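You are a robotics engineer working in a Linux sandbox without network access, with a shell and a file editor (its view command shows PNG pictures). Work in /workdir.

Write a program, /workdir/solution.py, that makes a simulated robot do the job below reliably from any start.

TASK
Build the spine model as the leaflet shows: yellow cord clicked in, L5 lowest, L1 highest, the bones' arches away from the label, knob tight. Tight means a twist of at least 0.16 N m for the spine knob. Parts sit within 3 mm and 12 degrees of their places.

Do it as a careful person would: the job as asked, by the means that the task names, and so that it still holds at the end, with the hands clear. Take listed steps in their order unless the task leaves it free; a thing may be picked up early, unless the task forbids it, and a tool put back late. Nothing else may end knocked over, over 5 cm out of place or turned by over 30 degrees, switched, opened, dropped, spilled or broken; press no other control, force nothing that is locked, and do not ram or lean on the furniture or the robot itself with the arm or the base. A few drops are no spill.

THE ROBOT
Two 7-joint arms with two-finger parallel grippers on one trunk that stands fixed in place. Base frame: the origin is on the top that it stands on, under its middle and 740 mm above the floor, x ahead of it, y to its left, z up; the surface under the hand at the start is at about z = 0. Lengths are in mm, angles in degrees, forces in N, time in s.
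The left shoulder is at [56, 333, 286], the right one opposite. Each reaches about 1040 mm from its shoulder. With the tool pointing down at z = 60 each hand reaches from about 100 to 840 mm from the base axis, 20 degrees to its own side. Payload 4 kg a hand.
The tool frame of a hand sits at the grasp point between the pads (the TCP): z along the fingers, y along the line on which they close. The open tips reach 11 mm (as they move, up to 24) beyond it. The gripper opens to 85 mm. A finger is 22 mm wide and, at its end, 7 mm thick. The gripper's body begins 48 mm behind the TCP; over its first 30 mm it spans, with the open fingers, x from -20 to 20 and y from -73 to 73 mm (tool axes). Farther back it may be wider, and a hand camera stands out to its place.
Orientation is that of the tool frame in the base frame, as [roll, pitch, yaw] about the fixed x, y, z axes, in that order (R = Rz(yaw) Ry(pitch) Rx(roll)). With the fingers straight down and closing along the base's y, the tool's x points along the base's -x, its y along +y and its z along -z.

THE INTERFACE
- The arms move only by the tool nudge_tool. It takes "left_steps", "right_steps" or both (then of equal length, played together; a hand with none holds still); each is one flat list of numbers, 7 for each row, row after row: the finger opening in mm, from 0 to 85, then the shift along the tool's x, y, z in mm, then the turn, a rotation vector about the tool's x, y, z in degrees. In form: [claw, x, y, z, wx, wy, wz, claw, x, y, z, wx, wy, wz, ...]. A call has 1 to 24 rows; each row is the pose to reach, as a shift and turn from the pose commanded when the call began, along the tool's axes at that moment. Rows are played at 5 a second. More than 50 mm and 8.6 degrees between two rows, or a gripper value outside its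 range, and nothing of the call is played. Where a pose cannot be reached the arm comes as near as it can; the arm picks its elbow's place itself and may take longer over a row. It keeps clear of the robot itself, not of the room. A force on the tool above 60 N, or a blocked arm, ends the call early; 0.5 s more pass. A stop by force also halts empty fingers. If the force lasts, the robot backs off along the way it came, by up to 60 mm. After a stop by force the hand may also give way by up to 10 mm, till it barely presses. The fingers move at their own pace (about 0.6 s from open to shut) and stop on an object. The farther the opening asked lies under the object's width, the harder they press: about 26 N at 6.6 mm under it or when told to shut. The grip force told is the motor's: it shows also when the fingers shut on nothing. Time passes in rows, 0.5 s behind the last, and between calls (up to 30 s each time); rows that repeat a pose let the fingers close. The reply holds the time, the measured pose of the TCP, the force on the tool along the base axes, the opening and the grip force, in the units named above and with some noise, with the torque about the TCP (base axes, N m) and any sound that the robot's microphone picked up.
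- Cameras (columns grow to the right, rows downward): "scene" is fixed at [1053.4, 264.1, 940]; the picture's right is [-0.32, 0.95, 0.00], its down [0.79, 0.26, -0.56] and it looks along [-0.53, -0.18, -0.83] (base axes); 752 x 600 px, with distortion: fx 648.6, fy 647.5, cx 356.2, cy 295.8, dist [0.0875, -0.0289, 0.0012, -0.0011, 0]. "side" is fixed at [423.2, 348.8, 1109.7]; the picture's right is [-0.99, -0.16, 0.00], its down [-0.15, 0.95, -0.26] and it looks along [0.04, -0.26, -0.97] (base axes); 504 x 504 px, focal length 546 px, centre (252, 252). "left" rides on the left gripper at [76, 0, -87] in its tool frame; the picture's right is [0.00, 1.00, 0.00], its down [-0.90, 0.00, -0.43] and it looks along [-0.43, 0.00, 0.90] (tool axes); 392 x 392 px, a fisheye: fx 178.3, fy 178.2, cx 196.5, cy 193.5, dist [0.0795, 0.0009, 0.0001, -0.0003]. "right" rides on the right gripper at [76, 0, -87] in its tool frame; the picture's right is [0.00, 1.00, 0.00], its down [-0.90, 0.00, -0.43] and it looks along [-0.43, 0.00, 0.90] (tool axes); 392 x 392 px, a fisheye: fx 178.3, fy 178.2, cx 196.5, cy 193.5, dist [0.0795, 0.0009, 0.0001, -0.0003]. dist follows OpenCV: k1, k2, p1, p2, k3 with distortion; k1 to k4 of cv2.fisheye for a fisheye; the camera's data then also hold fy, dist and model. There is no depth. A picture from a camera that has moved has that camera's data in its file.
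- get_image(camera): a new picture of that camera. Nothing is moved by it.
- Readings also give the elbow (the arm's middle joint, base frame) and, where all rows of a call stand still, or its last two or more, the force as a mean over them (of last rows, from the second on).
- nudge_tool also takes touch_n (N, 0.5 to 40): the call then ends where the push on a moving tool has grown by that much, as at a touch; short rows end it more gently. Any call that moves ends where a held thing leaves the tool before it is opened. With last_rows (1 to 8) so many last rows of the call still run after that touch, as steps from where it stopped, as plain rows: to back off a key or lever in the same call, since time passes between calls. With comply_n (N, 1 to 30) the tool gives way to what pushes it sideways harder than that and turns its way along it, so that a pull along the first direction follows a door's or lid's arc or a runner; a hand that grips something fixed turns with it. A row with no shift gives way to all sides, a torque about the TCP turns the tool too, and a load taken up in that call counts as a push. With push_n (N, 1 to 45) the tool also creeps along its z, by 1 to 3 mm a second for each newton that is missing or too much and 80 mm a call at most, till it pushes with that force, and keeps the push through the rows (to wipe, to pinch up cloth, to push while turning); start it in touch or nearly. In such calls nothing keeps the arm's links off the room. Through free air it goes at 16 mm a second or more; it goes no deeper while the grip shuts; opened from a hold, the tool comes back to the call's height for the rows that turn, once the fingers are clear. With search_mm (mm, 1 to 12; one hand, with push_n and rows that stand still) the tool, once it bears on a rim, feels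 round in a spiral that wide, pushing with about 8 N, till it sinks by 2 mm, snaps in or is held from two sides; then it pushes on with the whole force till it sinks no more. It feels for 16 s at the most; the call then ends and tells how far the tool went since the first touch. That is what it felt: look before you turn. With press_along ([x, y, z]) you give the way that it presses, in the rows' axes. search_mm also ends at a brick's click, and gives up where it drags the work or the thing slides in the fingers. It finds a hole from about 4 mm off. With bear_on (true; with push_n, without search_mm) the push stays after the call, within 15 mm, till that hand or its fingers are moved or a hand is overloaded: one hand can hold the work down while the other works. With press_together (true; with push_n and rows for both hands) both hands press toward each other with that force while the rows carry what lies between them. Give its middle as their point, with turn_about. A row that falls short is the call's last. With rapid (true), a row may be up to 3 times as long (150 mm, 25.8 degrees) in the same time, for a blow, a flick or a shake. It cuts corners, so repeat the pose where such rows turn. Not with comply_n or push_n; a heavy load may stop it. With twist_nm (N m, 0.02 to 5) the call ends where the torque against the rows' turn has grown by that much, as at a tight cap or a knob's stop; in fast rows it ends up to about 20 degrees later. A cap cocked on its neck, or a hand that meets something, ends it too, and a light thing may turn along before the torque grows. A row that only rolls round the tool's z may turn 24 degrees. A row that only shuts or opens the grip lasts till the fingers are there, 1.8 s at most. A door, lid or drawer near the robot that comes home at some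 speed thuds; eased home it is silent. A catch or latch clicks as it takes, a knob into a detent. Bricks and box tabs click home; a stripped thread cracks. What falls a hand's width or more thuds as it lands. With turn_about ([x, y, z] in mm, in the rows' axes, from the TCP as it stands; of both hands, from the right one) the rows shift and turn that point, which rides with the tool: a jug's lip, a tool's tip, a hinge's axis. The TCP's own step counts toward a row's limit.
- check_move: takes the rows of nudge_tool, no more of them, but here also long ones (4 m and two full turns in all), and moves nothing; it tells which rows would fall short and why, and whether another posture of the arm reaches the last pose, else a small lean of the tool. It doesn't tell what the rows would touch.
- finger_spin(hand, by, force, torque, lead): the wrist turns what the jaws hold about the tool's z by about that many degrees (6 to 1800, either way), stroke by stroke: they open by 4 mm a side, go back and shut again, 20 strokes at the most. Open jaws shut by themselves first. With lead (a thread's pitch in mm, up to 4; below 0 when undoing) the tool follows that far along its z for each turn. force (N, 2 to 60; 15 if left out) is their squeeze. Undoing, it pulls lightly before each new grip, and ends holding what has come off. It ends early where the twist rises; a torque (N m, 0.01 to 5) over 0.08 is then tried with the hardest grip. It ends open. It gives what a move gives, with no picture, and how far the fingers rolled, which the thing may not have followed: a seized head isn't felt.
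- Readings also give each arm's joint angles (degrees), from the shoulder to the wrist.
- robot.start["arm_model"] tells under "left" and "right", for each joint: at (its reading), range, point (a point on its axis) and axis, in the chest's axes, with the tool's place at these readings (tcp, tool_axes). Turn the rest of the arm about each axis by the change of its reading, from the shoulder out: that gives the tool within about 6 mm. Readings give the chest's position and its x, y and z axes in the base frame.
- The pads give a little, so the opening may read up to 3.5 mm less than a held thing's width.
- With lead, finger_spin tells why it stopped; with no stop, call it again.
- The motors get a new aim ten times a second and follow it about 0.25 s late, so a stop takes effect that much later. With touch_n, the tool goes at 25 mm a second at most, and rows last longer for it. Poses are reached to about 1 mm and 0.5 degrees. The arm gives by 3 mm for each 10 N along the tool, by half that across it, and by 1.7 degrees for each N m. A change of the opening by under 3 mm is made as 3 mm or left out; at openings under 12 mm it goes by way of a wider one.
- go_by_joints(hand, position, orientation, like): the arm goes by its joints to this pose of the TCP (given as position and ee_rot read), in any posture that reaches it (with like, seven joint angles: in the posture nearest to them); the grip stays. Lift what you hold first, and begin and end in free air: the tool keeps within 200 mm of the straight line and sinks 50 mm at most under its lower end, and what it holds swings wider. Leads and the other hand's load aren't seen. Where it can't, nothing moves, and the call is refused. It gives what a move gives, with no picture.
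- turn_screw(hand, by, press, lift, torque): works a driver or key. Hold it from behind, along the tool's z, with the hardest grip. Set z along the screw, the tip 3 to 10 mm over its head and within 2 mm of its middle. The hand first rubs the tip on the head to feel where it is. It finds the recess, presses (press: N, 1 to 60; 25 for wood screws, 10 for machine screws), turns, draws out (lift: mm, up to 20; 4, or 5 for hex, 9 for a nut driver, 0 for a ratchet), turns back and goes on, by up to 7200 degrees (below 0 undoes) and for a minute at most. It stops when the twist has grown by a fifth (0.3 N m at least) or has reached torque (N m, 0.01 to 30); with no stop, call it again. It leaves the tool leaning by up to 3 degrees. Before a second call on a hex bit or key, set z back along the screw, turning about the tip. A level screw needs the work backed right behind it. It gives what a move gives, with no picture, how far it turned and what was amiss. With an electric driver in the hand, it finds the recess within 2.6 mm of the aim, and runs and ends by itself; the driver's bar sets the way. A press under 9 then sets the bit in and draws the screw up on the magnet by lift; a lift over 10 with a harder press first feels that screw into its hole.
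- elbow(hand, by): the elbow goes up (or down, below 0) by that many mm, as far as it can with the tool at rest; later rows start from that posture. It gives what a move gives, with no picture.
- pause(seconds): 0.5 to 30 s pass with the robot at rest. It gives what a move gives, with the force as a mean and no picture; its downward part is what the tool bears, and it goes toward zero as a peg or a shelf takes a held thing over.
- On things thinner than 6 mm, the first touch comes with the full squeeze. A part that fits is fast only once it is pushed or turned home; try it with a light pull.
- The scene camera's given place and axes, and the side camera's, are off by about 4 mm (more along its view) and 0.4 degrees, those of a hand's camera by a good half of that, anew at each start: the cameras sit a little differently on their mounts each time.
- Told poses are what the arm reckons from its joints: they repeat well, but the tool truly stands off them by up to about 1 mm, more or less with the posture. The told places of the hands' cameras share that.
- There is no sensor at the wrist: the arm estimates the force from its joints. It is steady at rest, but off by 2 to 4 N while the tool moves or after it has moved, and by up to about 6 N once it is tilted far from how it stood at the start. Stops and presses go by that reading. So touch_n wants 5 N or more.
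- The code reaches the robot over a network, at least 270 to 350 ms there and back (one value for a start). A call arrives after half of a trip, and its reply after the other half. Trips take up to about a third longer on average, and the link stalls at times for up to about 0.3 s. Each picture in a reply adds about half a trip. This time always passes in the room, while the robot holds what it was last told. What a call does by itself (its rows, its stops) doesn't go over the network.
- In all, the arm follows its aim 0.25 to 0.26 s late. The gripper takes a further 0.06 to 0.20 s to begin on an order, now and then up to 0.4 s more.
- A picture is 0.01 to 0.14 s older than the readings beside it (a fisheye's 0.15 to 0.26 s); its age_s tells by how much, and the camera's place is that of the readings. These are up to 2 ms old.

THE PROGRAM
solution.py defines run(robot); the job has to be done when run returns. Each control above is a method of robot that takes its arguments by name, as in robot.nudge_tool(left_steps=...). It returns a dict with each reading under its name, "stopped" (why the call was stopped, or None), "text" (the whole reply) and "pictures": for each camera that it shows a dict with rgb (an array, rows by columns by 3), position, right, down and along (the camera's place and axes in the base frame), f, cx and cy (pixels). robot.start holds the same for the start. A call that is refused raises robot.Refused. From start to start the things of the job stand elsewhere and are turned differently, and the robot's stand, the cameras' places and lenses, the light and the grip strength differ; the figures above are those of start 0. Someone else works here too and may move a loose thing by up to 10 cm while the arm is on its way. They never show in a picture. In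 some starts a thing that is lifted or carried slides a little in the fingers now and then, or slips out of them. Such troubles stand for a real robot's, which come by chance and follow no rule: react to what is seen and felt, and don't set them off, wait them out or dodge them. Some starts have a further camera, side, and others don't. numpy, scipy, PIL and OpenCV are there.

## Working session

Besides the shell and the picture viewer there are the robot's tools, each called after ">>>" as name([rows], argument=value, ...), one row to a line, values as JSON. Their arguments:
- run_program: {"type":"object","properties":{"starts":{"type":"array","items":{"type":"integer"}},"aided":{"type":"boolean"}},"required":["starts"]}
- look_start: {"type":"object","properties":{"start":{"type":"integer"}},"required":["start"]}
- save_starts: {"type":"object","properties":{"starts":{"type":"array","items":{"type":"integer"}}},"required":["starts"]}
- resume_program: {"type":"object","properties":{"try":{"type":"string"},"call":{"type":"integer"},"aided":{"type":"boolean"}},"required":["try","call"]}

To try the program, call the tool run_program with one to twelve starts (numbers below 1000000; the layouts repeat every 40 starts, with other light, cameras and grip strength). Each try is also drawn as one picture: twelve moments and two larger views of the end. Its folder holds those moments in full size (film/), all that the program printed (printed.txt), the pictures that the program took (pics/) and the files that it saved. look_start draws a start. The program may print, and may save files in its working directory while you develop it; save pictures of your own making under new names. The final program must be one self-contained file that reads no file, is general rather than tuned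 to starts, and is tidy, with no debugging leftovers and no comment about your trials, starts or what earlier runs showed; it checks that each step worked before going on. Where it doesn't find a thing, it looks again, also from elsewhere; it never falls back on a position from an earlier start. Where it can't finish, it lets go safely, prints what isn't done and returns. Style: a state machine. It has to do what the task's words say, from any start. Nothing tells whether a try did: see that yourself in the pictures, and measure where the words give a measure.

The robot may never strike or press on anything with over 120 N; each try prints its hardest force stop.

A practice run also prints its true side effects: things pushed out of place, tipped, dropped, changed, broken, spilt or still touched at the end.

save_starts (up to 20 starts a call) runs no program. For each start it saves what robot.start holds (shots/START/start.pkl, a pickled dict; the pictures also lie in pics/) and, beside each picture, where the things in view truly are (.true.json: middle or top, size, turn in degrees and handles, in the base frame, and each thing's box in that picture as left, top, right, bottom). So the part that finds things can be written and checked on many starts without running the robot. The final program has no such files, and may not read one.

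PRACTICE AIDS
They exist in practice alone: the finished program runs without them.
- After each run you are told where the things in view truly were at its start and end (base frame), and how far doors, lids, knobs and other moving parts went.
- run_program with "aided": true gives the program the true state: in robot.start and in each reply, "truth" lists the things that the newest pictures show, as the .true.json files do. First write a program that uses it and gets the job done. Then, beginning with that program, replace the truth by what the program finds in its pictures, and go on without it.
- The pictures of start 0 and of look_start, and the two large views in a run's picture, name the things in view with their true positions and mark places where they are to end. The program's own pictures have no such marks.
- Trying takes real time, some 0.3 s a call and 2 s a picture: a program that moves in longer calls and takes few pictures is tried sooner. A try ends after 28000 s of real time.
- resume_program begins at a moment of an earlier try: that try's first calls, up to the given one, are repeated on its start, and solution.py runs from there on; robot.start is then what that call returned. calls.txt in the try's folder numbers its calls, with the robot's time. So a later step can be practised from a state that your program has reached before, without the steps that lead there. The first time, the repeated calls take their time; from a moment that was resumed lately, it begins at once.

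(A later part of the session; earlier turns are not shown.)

```bash
cd /workdir; grep -v "  reply" runs/019_start2/log.txt | sed 's/\.0\+ / /g; s/ p-1//' | cut -c1-210
```

```text
0 start l [476.1 262.6 267.1] roll 9.20 sw 64.8 [139 -49 84 95 49 91 124.0] ()
2 start r [446.4 -111.5 266.3] roll 29.5 sw 17 [6 24 -34 88 14 72 138.0] ()
10 took 7.91
10 park r [280.6 -745.4 379.8] roll 150 sw -2.63 [-57 22 9 66 -3 93 33.0] ()
19 took 11.9
19 byj l [290.2 170.2 380.5] roll 214.9 sw -0.73 [20 -4 -13 97 -1 87 -33.0] ()
22 survey l [240 -120 330.0] roll 248.2 sw 14.5 [53 26 -25 71 11 85 -77.0] ()
24 survey l [290 170 330.0] roll 214.8 sw -0.36 [19 -3 -14 106 -1 78 -33.0] ()
27 survey l [500 40 330.0] roll 213.4 sw 10.2 [26 31 -13 61 7 89 -38.0] ()
28 survey l [650 100 305.0] roll 186.3 sw 9.48 [14 29 -14 74 14 53 -16.0] ()
32 survey l [420 -50 330.0] roll 136.6 sw 24.5 [29 34 -35 62 19 90 30.0] ()
36 top can=True l [300 170 305.0] roll 30 sw -0.48 [-34 0 -67 107 0 73 151.0] ()
38   low l [300 170 120.0] roll 30 sw 21.4 [-6 24 -51 130 31 39 117.0] ()
40   cannot 24 left hand would fall short: row 12, 13, 14, 15, 16, 17, 18, 19 (row 12: joint 6, 7 at its end (1 is at the shoulder); short by 4 mm and 93 degrees; another posture of the arm reaches the last pos
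50 top can=False l [450 320 305.0] roll 320 sw 5.81 [-12 13 -16 93 4 75 -144.0] ()
52   low l [450 320 120.0] roll 320 sw 8.39 [-10 27 -15 113 10 42 -150.0] ()
54   cannot 24 left hand would fall short: row 11, 12, 13, 14, 15, 16, 17, 18, 19, 20 (row 11: joint 6, 7 at its end (1 is at the shoulder); short by 7 mm and 108 degrees; another posture of the arm reaches the
65 top can=False l [420 -60 305.0] roll 20 sw 70 [17 54 -86 63 56 103 125.0] ()
67   low l [420 -60 120.0] roll 20 sw 69.2 [13 67 -80 83 65 84 115.0] ()
69   cannot 24 left hand would fall short: row 13, 14, 15, 16, 17, 18, 19 (row 13: joint 6, 7 at its end (1 is at the shoulder); short by 4 mm and 97 degrees; another posture of the arm reaches the last pose)
79 top can=False l [300 170 305.0] roll 300 sw -0.22 [-4 -1 -36 108 -0 73 -119.0] ()
81   low l [300 170 120.0] roll 300 sw 13 [6 20 -35 130 19 36 -141.0] ()
83   cannot 24 left hand would fall short: row 15, 16, 17, 18, 19 (row 15: joint 6, 7 at its end (1 is at the shoulder); short by 2 mm and 48 degrees; another posture of the arm reaches the last pose)
92 top can=False l [650 330 305.0] roll 10 sw 64.8 [-21 55 -75 46 54 104 145.0] ()
94   low l [650 330 120.0] roll 10 sw 63.5 [-27 66 -71 68 61 83 135.0] ()
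100 top can=True l [300 170 305.0] roll 30 sw 45.6 [-38 31 -105 107 30 83 110.0] ()
102  elbow 2.3 l [299.6 169.6 304.5] roll 30.1 sw 9.61 [-52 7 -91 107 7 73 142.0] ()
104   low l [300 170 120.0] roll 30 sw 24.5 [-10 26 -56 129 34 41 112.0] ()
106   cannot 24 left hand would fall short: row 12, 13, 14, 15, 16, 17, 18, 19 (row 12: joint 6, 7 at its end (1 is at the shoulder); short by 4 mm and 93 degrees; another posture of the arm reaches the last po
116 top can=False l [450 320 305.0] roll 320 sw 6.98 [-14 13 -20 93 5 75 -144.0] ()
118  elbow 1.3 l [450.3 319.8 305.2] roll 319.7 sw 6.96 [-14 13 -20 93 5 75 -144.0] ()
120   low l [450 320 120.0] roll 320 sw 9 [-11 27 -16 112 11 42 -151.0] ()
122   cannot 24 left hand would fall short: row 11, 12, 13, 14, 15, 16, 17, 18, 19, 20 (row 11: joint 6, 7 at its end (1 is at the shoulder); short by 7 mm and 108 degrees; another posture of the arm reaches th
133 top can=False l [420 -60 305.0] roll 20 sw 71.5 [17 55 -88 63 57 104 124.0] ()
136  elbow 3.6 l [421.4 -59.8 305.3] roll 19.9 sw 15.9 [35 33 -23 64 12 85 152.0] ()
138   low l [420 -60 120.0] roll 20 sw 15.2 [36 42 -20 84 16 57 148.0] ()
140   cannot 24 left hand would fall short: row 13, 14, 15, 16, 17, 18, 19 (row 13: joint 6, 7 at its end (1 is at the shoulder); short by 4 mm and 96 degrees; another posture of the arm reaches the last pose)
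150 top can=False l [300 170 305.0] roll 300 sw 1.94 [49 -2 15 109 1 73 -121.0] ()
151  elbow 1 l [299.1 169 304.5] roll 300.5 sw 1.76 [49 -2 15 109 0 73 -121.0] ()
153   low l [300 170 120.0] roll 300 sw -4.20 [48 16 18 131 -9 34 -110.0] ()
155   cannot 24 left hand would fall short: row 15, 16, 17, 18, 19 (row 15: joint 6, 7 at its end (1 is at the shoulder); short by 2 mm and 48 degrees; another posture of the arm reaches the last pose)
163 top can=False l [650 330 305.0] roll 10 sw 9.64 [-4 42 -9 47 6 92 167.0] ()
165  elbow 1.2 l [650 331.1 305.8] roll 9.79 sw 9.37 [-4 41 -9 47 6 92 167.0] ()
167   low l [650 330 120.0] roll 10 sw 7.58 [-4 48 -8 70 7 63 165.0] ()
```

```bash
cd /workdir; wc -l src/*.py; cat build.py; cat devhooks.py
```

```text
  231 src/10_motion.py
   77 src/20_picture.py
  107 src/30_fit.py
  201 src/40_shapes.py
   21 src/45_measures.py
  231 src/50_find.py
  279 src/60_plan.py
  374 src/70_job.py
 1521 total
import glob,sys,re
s=''.join(open(f).read() for f in sorted(glob.glob('/workdir/src/*.py')))
if 'final' in sys.argv:
    s=''.join(l for l in s.splitlines(True) if not l.rstrip().endswith('# DEV'))
else:
    s+=open('/workdir/devhooks.py').read()
open('/workdir/solution.py','w').write(s); compile(s,'solution.py','exec'); print(len(s.splitlines()),'lines')


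import pickle as _pk, traceback as _tb, time as _tm
_LOG, _PICS, _J = [], [], {}


def _f(v):
    if isinstance(v, (float, np.floating)): return f"{v:.2f}" if abs(v) < 10 else f"{v:.1f}"
    if isinstance(v, np.ndarray): return "[" + " ".join(_f(float(x)) for x in v.ravel()) + "]"
    if isinstance(v, (list, tuple)): return "(" + " ".join(_f(x) for x in v) + ")"
    return str(v)


def note(*a):
    j = _J.get('j')
    t = max(float(x.reply.get('time', 0)) for x in j.arms) if j else 0
    _LOG.append(f"{t:.0f} p{len(_PICS) - 1} " + " ".join(_f(x) for x in a))
    if not j: print(_LOG[-1])
    else: open('log.txt', 'a').write(_LOG[-1] + "\n")


_look = Arm.look
def _look2(self):
    P = _look(self); j = _J['j']
    d = dict(P.data); d['rgb'] = cv2.imencode('.png', np.ascontiguousarray(d['rgb']))[1]
    pl = lambda q: None if q is None else (q.p.copy(), q.R.copy())
    _PICS.append(dict(pic=d, arm=self.name, mount=self.mount.copy(), width=self.width(), pose=self.measured(), state=_J.get('s'),
                      built=len(j.layout.built), stand=pl(j.layout.stand), hold=pl(j.hold), shape=j.plan and j.plan.thing.shape.name,
                      place=j.plan and pl(j.plan.thing.place), loose=[(t.shape.name, pl(t.place)) for t in j.layout.loose]))
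    return P
Arm.look = _look2

_follow = Arm.follow
def _follow2(self, *a, **k):
    ok = _follow(self, *a, **k)
    extra = [x for x in self.reply['text'].split('chest axes')[-1].split('\n')[1:] if x and 'changed by as much' not in x]
    if extra: note('  reply', _J.get('s'), self.measured()[0], self.width(), [x[:150] for x in extra])
    return ok
Arm.follow = _follow2

def _wrap_state(name):
    f = getattr(Job, name)
    def g(self):
        _J['s'] = name
        try: return f(self)
        except (Setback, self.robot.Refused) as e:
            note('SETBACK', name, e); raise
    setattr(Job, name, g)
for _s in State:
    if _s is not State.END: _wrap_state(_s.name.lower())


def run(robot):
    j = _J['j'] = Job(robot); t0 = _tm.time()
    try:
        j.run()
    except Exception:
        print(_tb.format_exc()[-900:]); note(_tb.format_exc())
    note('real', _tm.time() - t0)
    _pk.dump(_PICS, open('pics.pkl', 'wb'))
```

```bash
cd /workdir; cat src/00*.py 2>/dev/null; cat src/10_motion.py
```

```text
"""Builds the spine model: finds the parts with the hand cameras and threads them on in the leaflet's order."""
from enum import Enum, auto
from itertools import islice, product

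import cv2
import numpy as np
from scipy import ndimage
from scipy.optimize import least_squares, linear_sum_assignment
from scipy.spatial import distance
from scipy.spatial.transform import Rotation

UP = np.array([0.0, 0.0, 1.0])
FINGERS_DOWN = np.diag([-1.0, 1.0, -1.0])
TRAVEL_Z = 305.0


def turn(axis, degrees):
    return Rotation.from_euler(axis, degrees, degrees=True).as_matrix()


def heading(degrees):
    return np.array([np.cos(np.radians(degrees)), np.sin(np.radians(degrees)), 0.0])


def bearing(vector):
    return float(np.degrees(np.arctan2(vector[1], vector[0])))


def wrap(degrees, period=360.0):
    return (degrees + period / 2) % period - period / 2


def at(point, z):
    return np.array([point[0], point[1], z], float)


def apart(a, b):
    return float(np.hypot(a[0] - b[0], a[1] - b[1]))


class Setback(Exception):
    """A step did not work; the state machine decides how to go on."""


class Pose:
    """A tool pose. The camera looks along yaw; a positive tilt swings the fingers that way."""

    def __init__(self, p, yaw, tilt=0.0):
        self.p, self.yaw, self.tilt = np.array(p, float), float(yaw), float(tilt)
        self.R = turn("z", yaw) @ turn("y", -tilt) @ FINGERS_DOWN

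    def moved(self, shift):
        return Pose(self.p + shift, self.yaw, self.tilt)

    def level(self, z):
        return Pose(at(self.p, z), self.yaw, self.tilt)

    def back(self, distance):
        return self.moved(-distance * self.R[:, 2])


def pose_like(p, R, yaw):
    """The pose nearest to the axes R, with its yaw on the turn nearest to the given one."""
    yaw += wrap(bearing(R[:, 1]) - 90 - yaw)
    return Pose(p, yaw, np.degrees(np.arctan2(R[:, 2] @ heading(yaw), -R[2, 2])))


def line(a, b, step=45.0):
    n = int(np.ceil(max(np.linalg.norm(b.p - a.p) / step, np.hypot(b.yaw - a.yaw, b.tilt - a.tilt) / 8.2, 1)))
    return [Pose(a.p + t * (b.p - a.p), a.yaw + t * (b.yaw - a.yaw), a.tilt + t * (b.tilt - a.tilt))
            for t in np.arange(1, n + 1) / n]


class Arm:
    """One arm. Keeps track of the commanded pose and plays paths as rows."""

    def __init__(self, robot, name):
        self.robot, self.name = robot, name
        self.sign = 1 if name == "left" else -1
        model = robot.start["arm_model"][name]
        joints = np.array(model["point"]) + robot.start["chest position"]
        self.shoulder = at(joints[0], joints[1][2])
        self.upper_arm, self.forearm = np.linalg.norm(joints[[3, 5]] - joints[[1, 3]], axis=1)
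        self.span = self.upper_arm + self.forearm - 8
        self.hand_length = np.linalg.norm(np.array(model["tcp"]) - model["point"][5])
        self.reply = robot.start
        self.opening = 85.0
        self.mount = np.zeros(6)
        self.parked = self.calibrated = False
        self.adopt()

    def read(self, name):
        return np.array(self.reply[f"{self.name}_{name}"], float)

    def measured(self):
        return self.read("position"), turn("xyz", self.read("ee_rot"))

    def adopt(self):
        """Takes the measured pose as the commanded one."""
        p, self.R = self.measured()
        roll = 155 - self.read("joint angles")[6]
        self.pose = pose_like(p, self.R, bearing(p - self.shoulder) + self.sign * roll)

    def roll(self, pose):
        """How far the wrist is wound: 0 with the camera toward the shoulder, usable up to about 320."""
        return self.sign * (pose.yaw - bearing(pose.p - self.shoulder))

    def wound(self, pose):
        """The same pose with its yaw on the turn that the wrist can take."""
        roll = self.roll(pose)
        return Pose(pose.p, pose.yaw + self.sign * (wrap(roll - 150) + 150 - roll), pose.tilt)

    def wrist(self, pose):
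        return pose.back(self.hand_length).p

    def stretch(self, pose):
        return float(np.linalg.norm(self.wrist(pose) - self.shoulder))

    def reaches(self, pose):
        return self.stretch(pose) < self.span - 3 and apart(self.wrist(pose), self.shoulder) > 225

    def links(self, pose):
        """Points along the upper arm and the forearm, with the elbow somewhat short of its highest."""
        length, wrist = self.stretch(pose), self.wrist(pose)
        way = (wrist - self.shoulder) / length
        along = (length ** 2 + self.upper_arm ** 2 - self.forearm ** 2) / (2 * length)
        rise = (UP - way[2] * way) / np.linalg.norm(UP - way[2] * way)
        elbow = self.shoulder + along * way + 0.7 * np.sqrt(max(self.upper_arm ** 2 - along ** 2, 0)) * rise
        return np.r_[np.linspace(self.shoulder, elbow, 14)[3:], np.linspace(elbow, wrist, 12)]

    def above(self, pose, z=TRAVEL_Z):
        """The pose raised to z, drawn toward the shoulder as far as the reach demands."""
        pose = pose.level(z)
        inward = -heading(bearing(pose.p - self.shoulder))
        for _ in range(80):
            if self.stretch(pose) < self.span - 12:
                break
            pose = pose.moved(5 * inward)
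        return pose

    def arc(self, a, b):
        """A swing about the shoulder."""
        ends = np.array([[apart(q.p, self.shoulder), bearing(q.p - self.shoulder), q.p[2], q.yaw, q.tilt]
                         for q in (a, b)])
        change = ends[1] - ends[0]
        length = np.linalg.norm([change[0], np.radians(change[1]) * ends[:, 0].max(), change[2]])
        n = int(np.ceil(max(length / 45, np.hypot(change[3], change[4]) / 8.2, 1)))
        steps = [ends[0] + t * change for t in np.arange(1, n + 1) / n]
        return [Pose(at(self.shoulder, z) + r * heading(az), yaw, tilt) for r, az, z, yaw, tilt in steps]

    def route(self, a, b):
        """Up to travel height, across, and down to b."""
        top_a = self.above(a, max(a.p[2], TRAVEL_Z))
        top_b = self.above(b, max(b.p[2], TRAVEL_Z))
        path = line(a, top_a) if np.linalg.norm(top_a.p - a.p) > 3 else []
        path += self.arc(top_a, top_b)
        return path + (line(top_b, b) if np.linalg.norm(top_b.p - b.p) > 0.1 else [])

    def rows(self, path):
        rows = []
        for q in path:
            spin = Rotation.from_matrix(self.R.T @ q.R).as_rotvec(degrees=True)
            rows += [self.opening, *(self.R.T @ (q.p - self.pose.p)), *spin]
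        return {f"{self.name}_steps": [float(v) for v in rows]}

    def can(self, path):
        """Asks the robot whether the arm can follow the path from where it is."""
        if len(path) > 24:
            path = [path[int(round(i))] for i in np.linspace(0, len(path) - 1, 25)[1:]]
        try:
            verdict = self.robot.check_move(**self.rows(path))["text"]
        except self.robot.Refused as refusal:
            verdict = f"would fall short: {refusal}"
        if "fall short" in verdict: note('  cannot', len(path), verdict[:260])  # DEV
        return "fall short" not in verdict

    def follow(self, path, opening=None, rest=1, **options):
        """Plays a path. Returns False where it ended early."""
        if opening is not None:
            self.opening = float(opening)
        path = list(path) + [path[-1]] * rest
        self.parked = False
        for first in range(0, len(path), 24):
            part = path[first:first + 24]
            self.reply = self.robot.nudge_tool(**self.rows(part), **options)
            if self.reply["stopped"] or "out of reach" in self.reply["text"] or "push_n" in options:
                self.adopt()
                return False
            self.pose, self.R = part[-1], part[-1].R
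        return True

    def spin(self, degrees, **options):
        self.reply = self.robot.finger_spin(hand=self.name, by=degrees, **options)
        self.opening = min(self.width(), 85.0)
        self.adopt()
        return self.reply

    def go(self, pose, step=45.0, **options):
        return self.follow(line(self.pose, pose, step), **options)

    def move(self, path, **options):
        if not self.follow(path, **options):
            raise Setback(f"the {self.name} arm did not get where it was sent")

    def travel(self, pose, **options):
        self.move(self.route(self.pose, pose), **options)

    def rise(self):
        """Goes up to travel height, straight up at first."""
        if self.pose.p[2] < TRAVEL_Z - 1:
            clear = self.pose.level(min(self.pose.p[2] + 90, TRAVEL_Z))
            clear = clear if self.reaches(clear) else self.pose
            self.move(line(self.pose, clear, 30) + line(clear, self.above(clear)))

    def park(self):
        """Swings the arm out to its own side, clear of the table."""
        if not self.parked:
            self.travel(Pose(at(self.shoulder, 360) + 470 * heading(self.sign * 62), self.sign * 212))
            self.parked = True

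    def grip(self, opening):
        self.follow([self.pose], opening=opening)
        return self.width()

    def width(self):
        return float(self.read("gripper_width"))

    def look(self):
        """A picture from the hand's camera."""
        picture = self.robot.get_image(camera=self.name)["pictures"][self.name]
        return Picture(picture, self.mount, self.width())
```

```bash
cd /workdir; cat src/20_picture.py src/30_fit.py src/45_measures.py
```

```text
def ramp(values, none, full):
    return np.clip((values - none) / (full - none), 0, 1)


class Picture:
    """A hand camera's picture, with its lens, its corrected mount and colours relative to the table."""

    def __init__(self, data, mount, opening=85.0):
        self.data, self.opening = data, opening
        self.rgb = np.asarray(data["rgb"], np.float32)
        self.focal = np.array([data["f"], data.get("fy", data["f"])])
        self.centre = np.array([data["cx"], data["cy"]])
        self.remount(mount)
        pixels = np.dstack(np.meshgrid(np.arange(self.rgb.shape[1]), np.arange(self.rgb.shape[0])))
        du, dv = np.moveaxis(pixels - self.centre, 2, 0)
        past_fingers = (dv < 5 + 0.2 * opening) | ((np.abs(du) < 0.66 * opening) & (dv < 1.2 * opening))
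        self.clear = ndimage.binary_erosion(self.rgb.max(2) > 6, iterations=3) & past_fingers
        rays = self.rays(pixels)
        ground = self.position - rays * (self.position[2] / np.minimum(rays[..., 2:], -0.05))
        on_table = self.clear & (np.abs(ground[..., 0] - 520) < 520) & (np.abs(ground[..., 1]) < 340)
        smooth = cv2.GaussianBlur(self.rgb, (0, 0), 0.6)
        log = np.log(smooth + 6)
        colour = np.dstack([log[..., 0] - log[..., 1], log[..., 2] - log[..., 1], log[..., 1]])
        sample = colour[on_table if on_table.sum() > 500 else self.clear]
        warmth = sample[:, 0] - sample[:, 1]
        table = np.median(sample[warmth > np.percentile(warmth, 90) - 0.2], axis=0)
        self.brightness = float(np.exp(table[2]))
        self.red, self.blue, light = np.moveaxis(colour - table, 2, 0).astype(np.float32)
        cool = self.blue - self.red
        bright = ramp(light, 0.0, np.clip(0.6 * np.log(261 / self.brightness), 0.05, 0.2))
        clipped_blue = ramp(smooth[..., 2], 225, 245) * ramp(smooth[..., 2] - smooth[..., 0], 8, 24)
        self.looks = {
            "wood": ramp(cool, 0.3, 0.15) * ramp(cool, -0.3, -0.18),
            "pale": ramp(cool, 0.12, 0.28) * bright,
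            "blue": np.maximum(ramp(cool, 0.38, 0.56), clipped_blue) * bright,
            "dark": ramp(cool, 0.12, 0.26) * ramp(light, 0.22, 0.02),
            "cream": ramp(cool, 0.45, 0.35) * ramp(light, -0.05, 0.2),
            "brass": ramp(cool, 0.35, 0.15),
            "yellow": ramp(self.blue, -0.12, -0.3),
            "dull": ramp(light, 0.3, 0.0),
        }

    def remount(self, mount):
        axes = np.array([self.data["right"], self.data["down"], self.data["along"]]).T
        self.position = self.data["position"] + axes @ mount[:3]
        self.axes = axes @ Rotation.from_rotvec(mount[3:], degrees=True).as_matrix()

    def bend(self, angle):
        k = self.data["dist"]
        a2 = angle * angle
        return angle * (1 + a2 * (k[0] + a2 * (k[1] + a2 * (k[2] + a2 * k[3]))))

    def project(self, points):
        d = (points - self.position) @ self.axes
        r = np.hypot(d[..., 0], d[..., 1]) + 1e-9
        return self.centre + self.focal * d[..., :2] * (self.bend(np.arctan2(r, d[..., 2])) / r)[..., None]

    def rays(self, pixels):
        d = (np.asarray(pixels, float) - self.centre) / self.focal
        r = np.hypot(d[..., 0], d[..., 1]) + 1e-9
        angles = np.linspace(0, 1.6, 400)
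        angle = np.interp(r, self.bend(angles), angles)
        return np.concatenate([d * (np.sin(angle) / r)[..., None], np.cos(angle)[..., None]], -1) @ self.axes.T

    def sample(self, image, points):
        uv = self.project(points)
        return ndimage.map_coordinates(image, [uv[..., 1], uv[..., 0]], order=1)

    def sees(self, points):
        return self.sample(self.clear.astype(np.float32), points) > 0.99

    def steepness(self, point):
        """1 for a point straight under the camera, 0 for one level with it."""
        d = self.position - point
        return float(d[2] / np.linalg.norm(d))


class Place:
    """Where a part is: the foot of its hole and its orientation."""

    def __init__(self, p, yaw=0.0, R=None):
        self.p = np.array(p, float)
        self.R = turn("z", yaw) if R is None else R
        self.yaw = bearing(self.R[:, 0] - np.cross(UP, self.R[:, 1]))
        self.lean = float(np.degrees(np.arccos(np.clip(self.R[2, 2], -1, 1))))

    def __call__(self, local):
        return self.p + np.asarray(local, float) @ self.R.T

    def within(self, p, R):
        """This place in the frame (p, R)."""
        return Place((self.p - p) @ R, R=R.T @ self.R)

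    def carried(self, p, R):
        """This place, given in the frame (p, R), in the base frame."""
        return Place(p + R @ self.p, R=R @ self.R)

    def moved(self, motion, pivot=None):
        """Shifted by motion[:3] and turned about the pivot by the rotation vector motion[3:]."""
        pivot = self.p if pivot is None else pivot
        spin = Rotation.from_rotvec(motion[3:], degrees=True).as_matrix()
        return Place(pivot + motion[:3] + spin @ (self.p - pivot), R=spin @ self.R)


ON_TABLE = np.eye(6)[[0, 1, 5]] * [[4.0], [4.0], [5.0]]
AS_GRIPPED = np.diag([2.0, 0.8, 0.01, 0.01, 0.01, 3.0])
AS_SLID = np.diag([3.0, 0.8, 3.0, 0.3, 6.0, 3.0])
AS_SWUNG = np.diag([0.5, 0.8, 0.01, 0.5, 4.0, 0.01])


def find_edges(picture, image, points, normals, tangents, reach):
    """Looks along each normal for the place where the image falls most steeply."""
    start = picture.project(points)
    along = picture.project(points + 0.3 * tangents) - start
    across = np.stack([along[:, 1], -along[:, 0]], 1)
    across /= np.linalg.norm(across, axis=1, keepdims=True) + 1e-9
    outward = picture.project(points + 0.3 * normals) - start
    across *= np.where((across * outward).sum(1) < 0, -1, 1)[:, None]
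    steps = np.arange(-reach - 1.5, reach + 1.51, 0.25)
    uv = start[:, None] + steps[:, None] * across[:, None]
    profile = ndimage.map_coordinates(image, [uv[..., 1], uv[..., 0]], order=1, mode="nearest")
    fall = np.maximum(-4 * ndimage.gaussian_filter1d(profile, 1.5, axis=1, order=1, mode="nearest"), 0)
    best = np.argmax(fall * np.exp(-0.5 * (steps / reach) ** 2) * (np.abs(steps) <= reach), axis=1)
    strength = fall[np.arange(len(best)), best]
    near = np.abs(steps - steps[best][:, None]) <= 1.5
    mass = near * np.maximum(fall - 0.55 * strength[:, None], 0) + 1e-9
    offset = (mass * steps).sum(1) / mass.sum(1)
    return start + offset[:, None] * across, across, strength


class Fit:
    """Moves a shape until its outline lies on a picture's edges.

    Each of the freedoms is a motion of the size that is to be expected.
    share tells how much of the outline ends up on an edge."""

    def __init__(self, picture, shape, place, freedoms=ON_TABLE, reaches=(3.5, 2.5, 1.5), pivot=None):
        self.picture = picture
        image, held = shape.image(picture), pivot is not None
        x = np.zeros(len(freedoms) + 1)

        def misses(y):
            return self.misses(place.moved(y[:-1] @ freedoms, pivot), 0.1 * y[-1])

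        for reach in reaches:
            now = place.moved(x[:-1] @ freedoms, pivot)
            self.local, normals, tangents = shape.outline(now.R.T @ (picture.position - now.p), held)
            self.edge, self.across, strength = find_edges(picture, image, now(self.local), normals @ now.R.T,
                                                          tangents @ now.R.T, reach)
            points = now(self.local)
            shown = shape.off_pads(picture, points) if held else shape.shown(picture, points, normals @ now.R.T)
            firm = shown * np.clip(strength / (0.08 * picture.brightness) - 0.25, 0, 1)
            for _ in range(3):
                miss = misses(x)
                slope = np.stack([(misses(x + 0.01 * e) - miss) / 0.01 for e in np.eye(len(x))], 1)
                self.weight = firm / (1 + (miss / (0.3 * reach)) ** 2)
                x -= np.linalg.solve(slope.T @ (self.weight[:, None] * slope) + 0.2 * np.eye(len(x)),
                                     slope.T @ (self.weight * miss) + 0.2 * x)
        self.place, self.swell = place.moved(x[:-1] @ freedoms, pivot), 0.1 * x[-1]
        self.share = float(np.sum((np.abs(misses(x)) < 0.7) & (firm > 0.2)) / (shown.sum() if held else len(shown)))

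    def misses(self, place, swell):
        return ((self.picture.project(place(self.local)) - self.edge) * self.across).sum(1) + swell


def agree(groups, mount=None):
    """One place on the table for each group of fits; given a camera mount, that is solved for too."""
    def misses(x):
        rows = [x[:6] / [3, 3, 3, 0.4, 0.4, 0.4] * 0.5, 0.1 * x[6:]]
        for fits, y in zip(groups, x[6:].reshape(-1, 4)):
            place = fits[0].place.moved(y[:3] @ ON_TABLE)
            for fit in fits:
                if mount is not None:
                    fit.picture.remount(x[:6])
                rows.append(np.sqrt(fit.weight) * fit.misses(place, y[3]))
        return np.concatenate(rows)

    x = np.zeros(6 + 4 * len(groups))
    x[:6] = 0 if mount is None else mount
    x = least_squares(misses, x, loss="soft_l1", f_scale=0.4, diff_step=None, max_nfev=25).x
    scatter = float(np.median(np.abs(misses(x)[len(x):])))
    return [fits[0].place.moved(y[:3] @ ON_TABLE) for fits, y in zip(groups, x[6:].reshape(-1, 4))], x[:6], scatter
STEPS = [SACRUM, CORD] + [part for vertebra in VERTEBRAE for part in (DISC, vertebra)] + [DISC, KNOB]
LEAFLET = np.array([(x, share * depth, share * 265) for x in np.linspace(-210, 210, 22) for share in np.linspace(0, 1, 16)
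                    for depth in ((134, 193) if abs(x) > 205 else (134,))]
                   + [(x, y, z) for x in (-210, 210) for y in range(20, 194, 20) for z in range(0, min(2 * y, 265), 20)])

HOVER = 45.0
LIFT = 45.0
OVER_STUD = STAND.stud_top + 13
SOCKET_TOP = STAND.height + SACRUM.height
CORD_SEAT = 44.0


class Thing:
    def __init__(self, shape, place):
        self.shape, self.place = shape, place

    def centre(self):
        return self.place(self.shape.middle)

    def solid(self, margin):
        return padded(self.place(self.shape.solid), margin)
```

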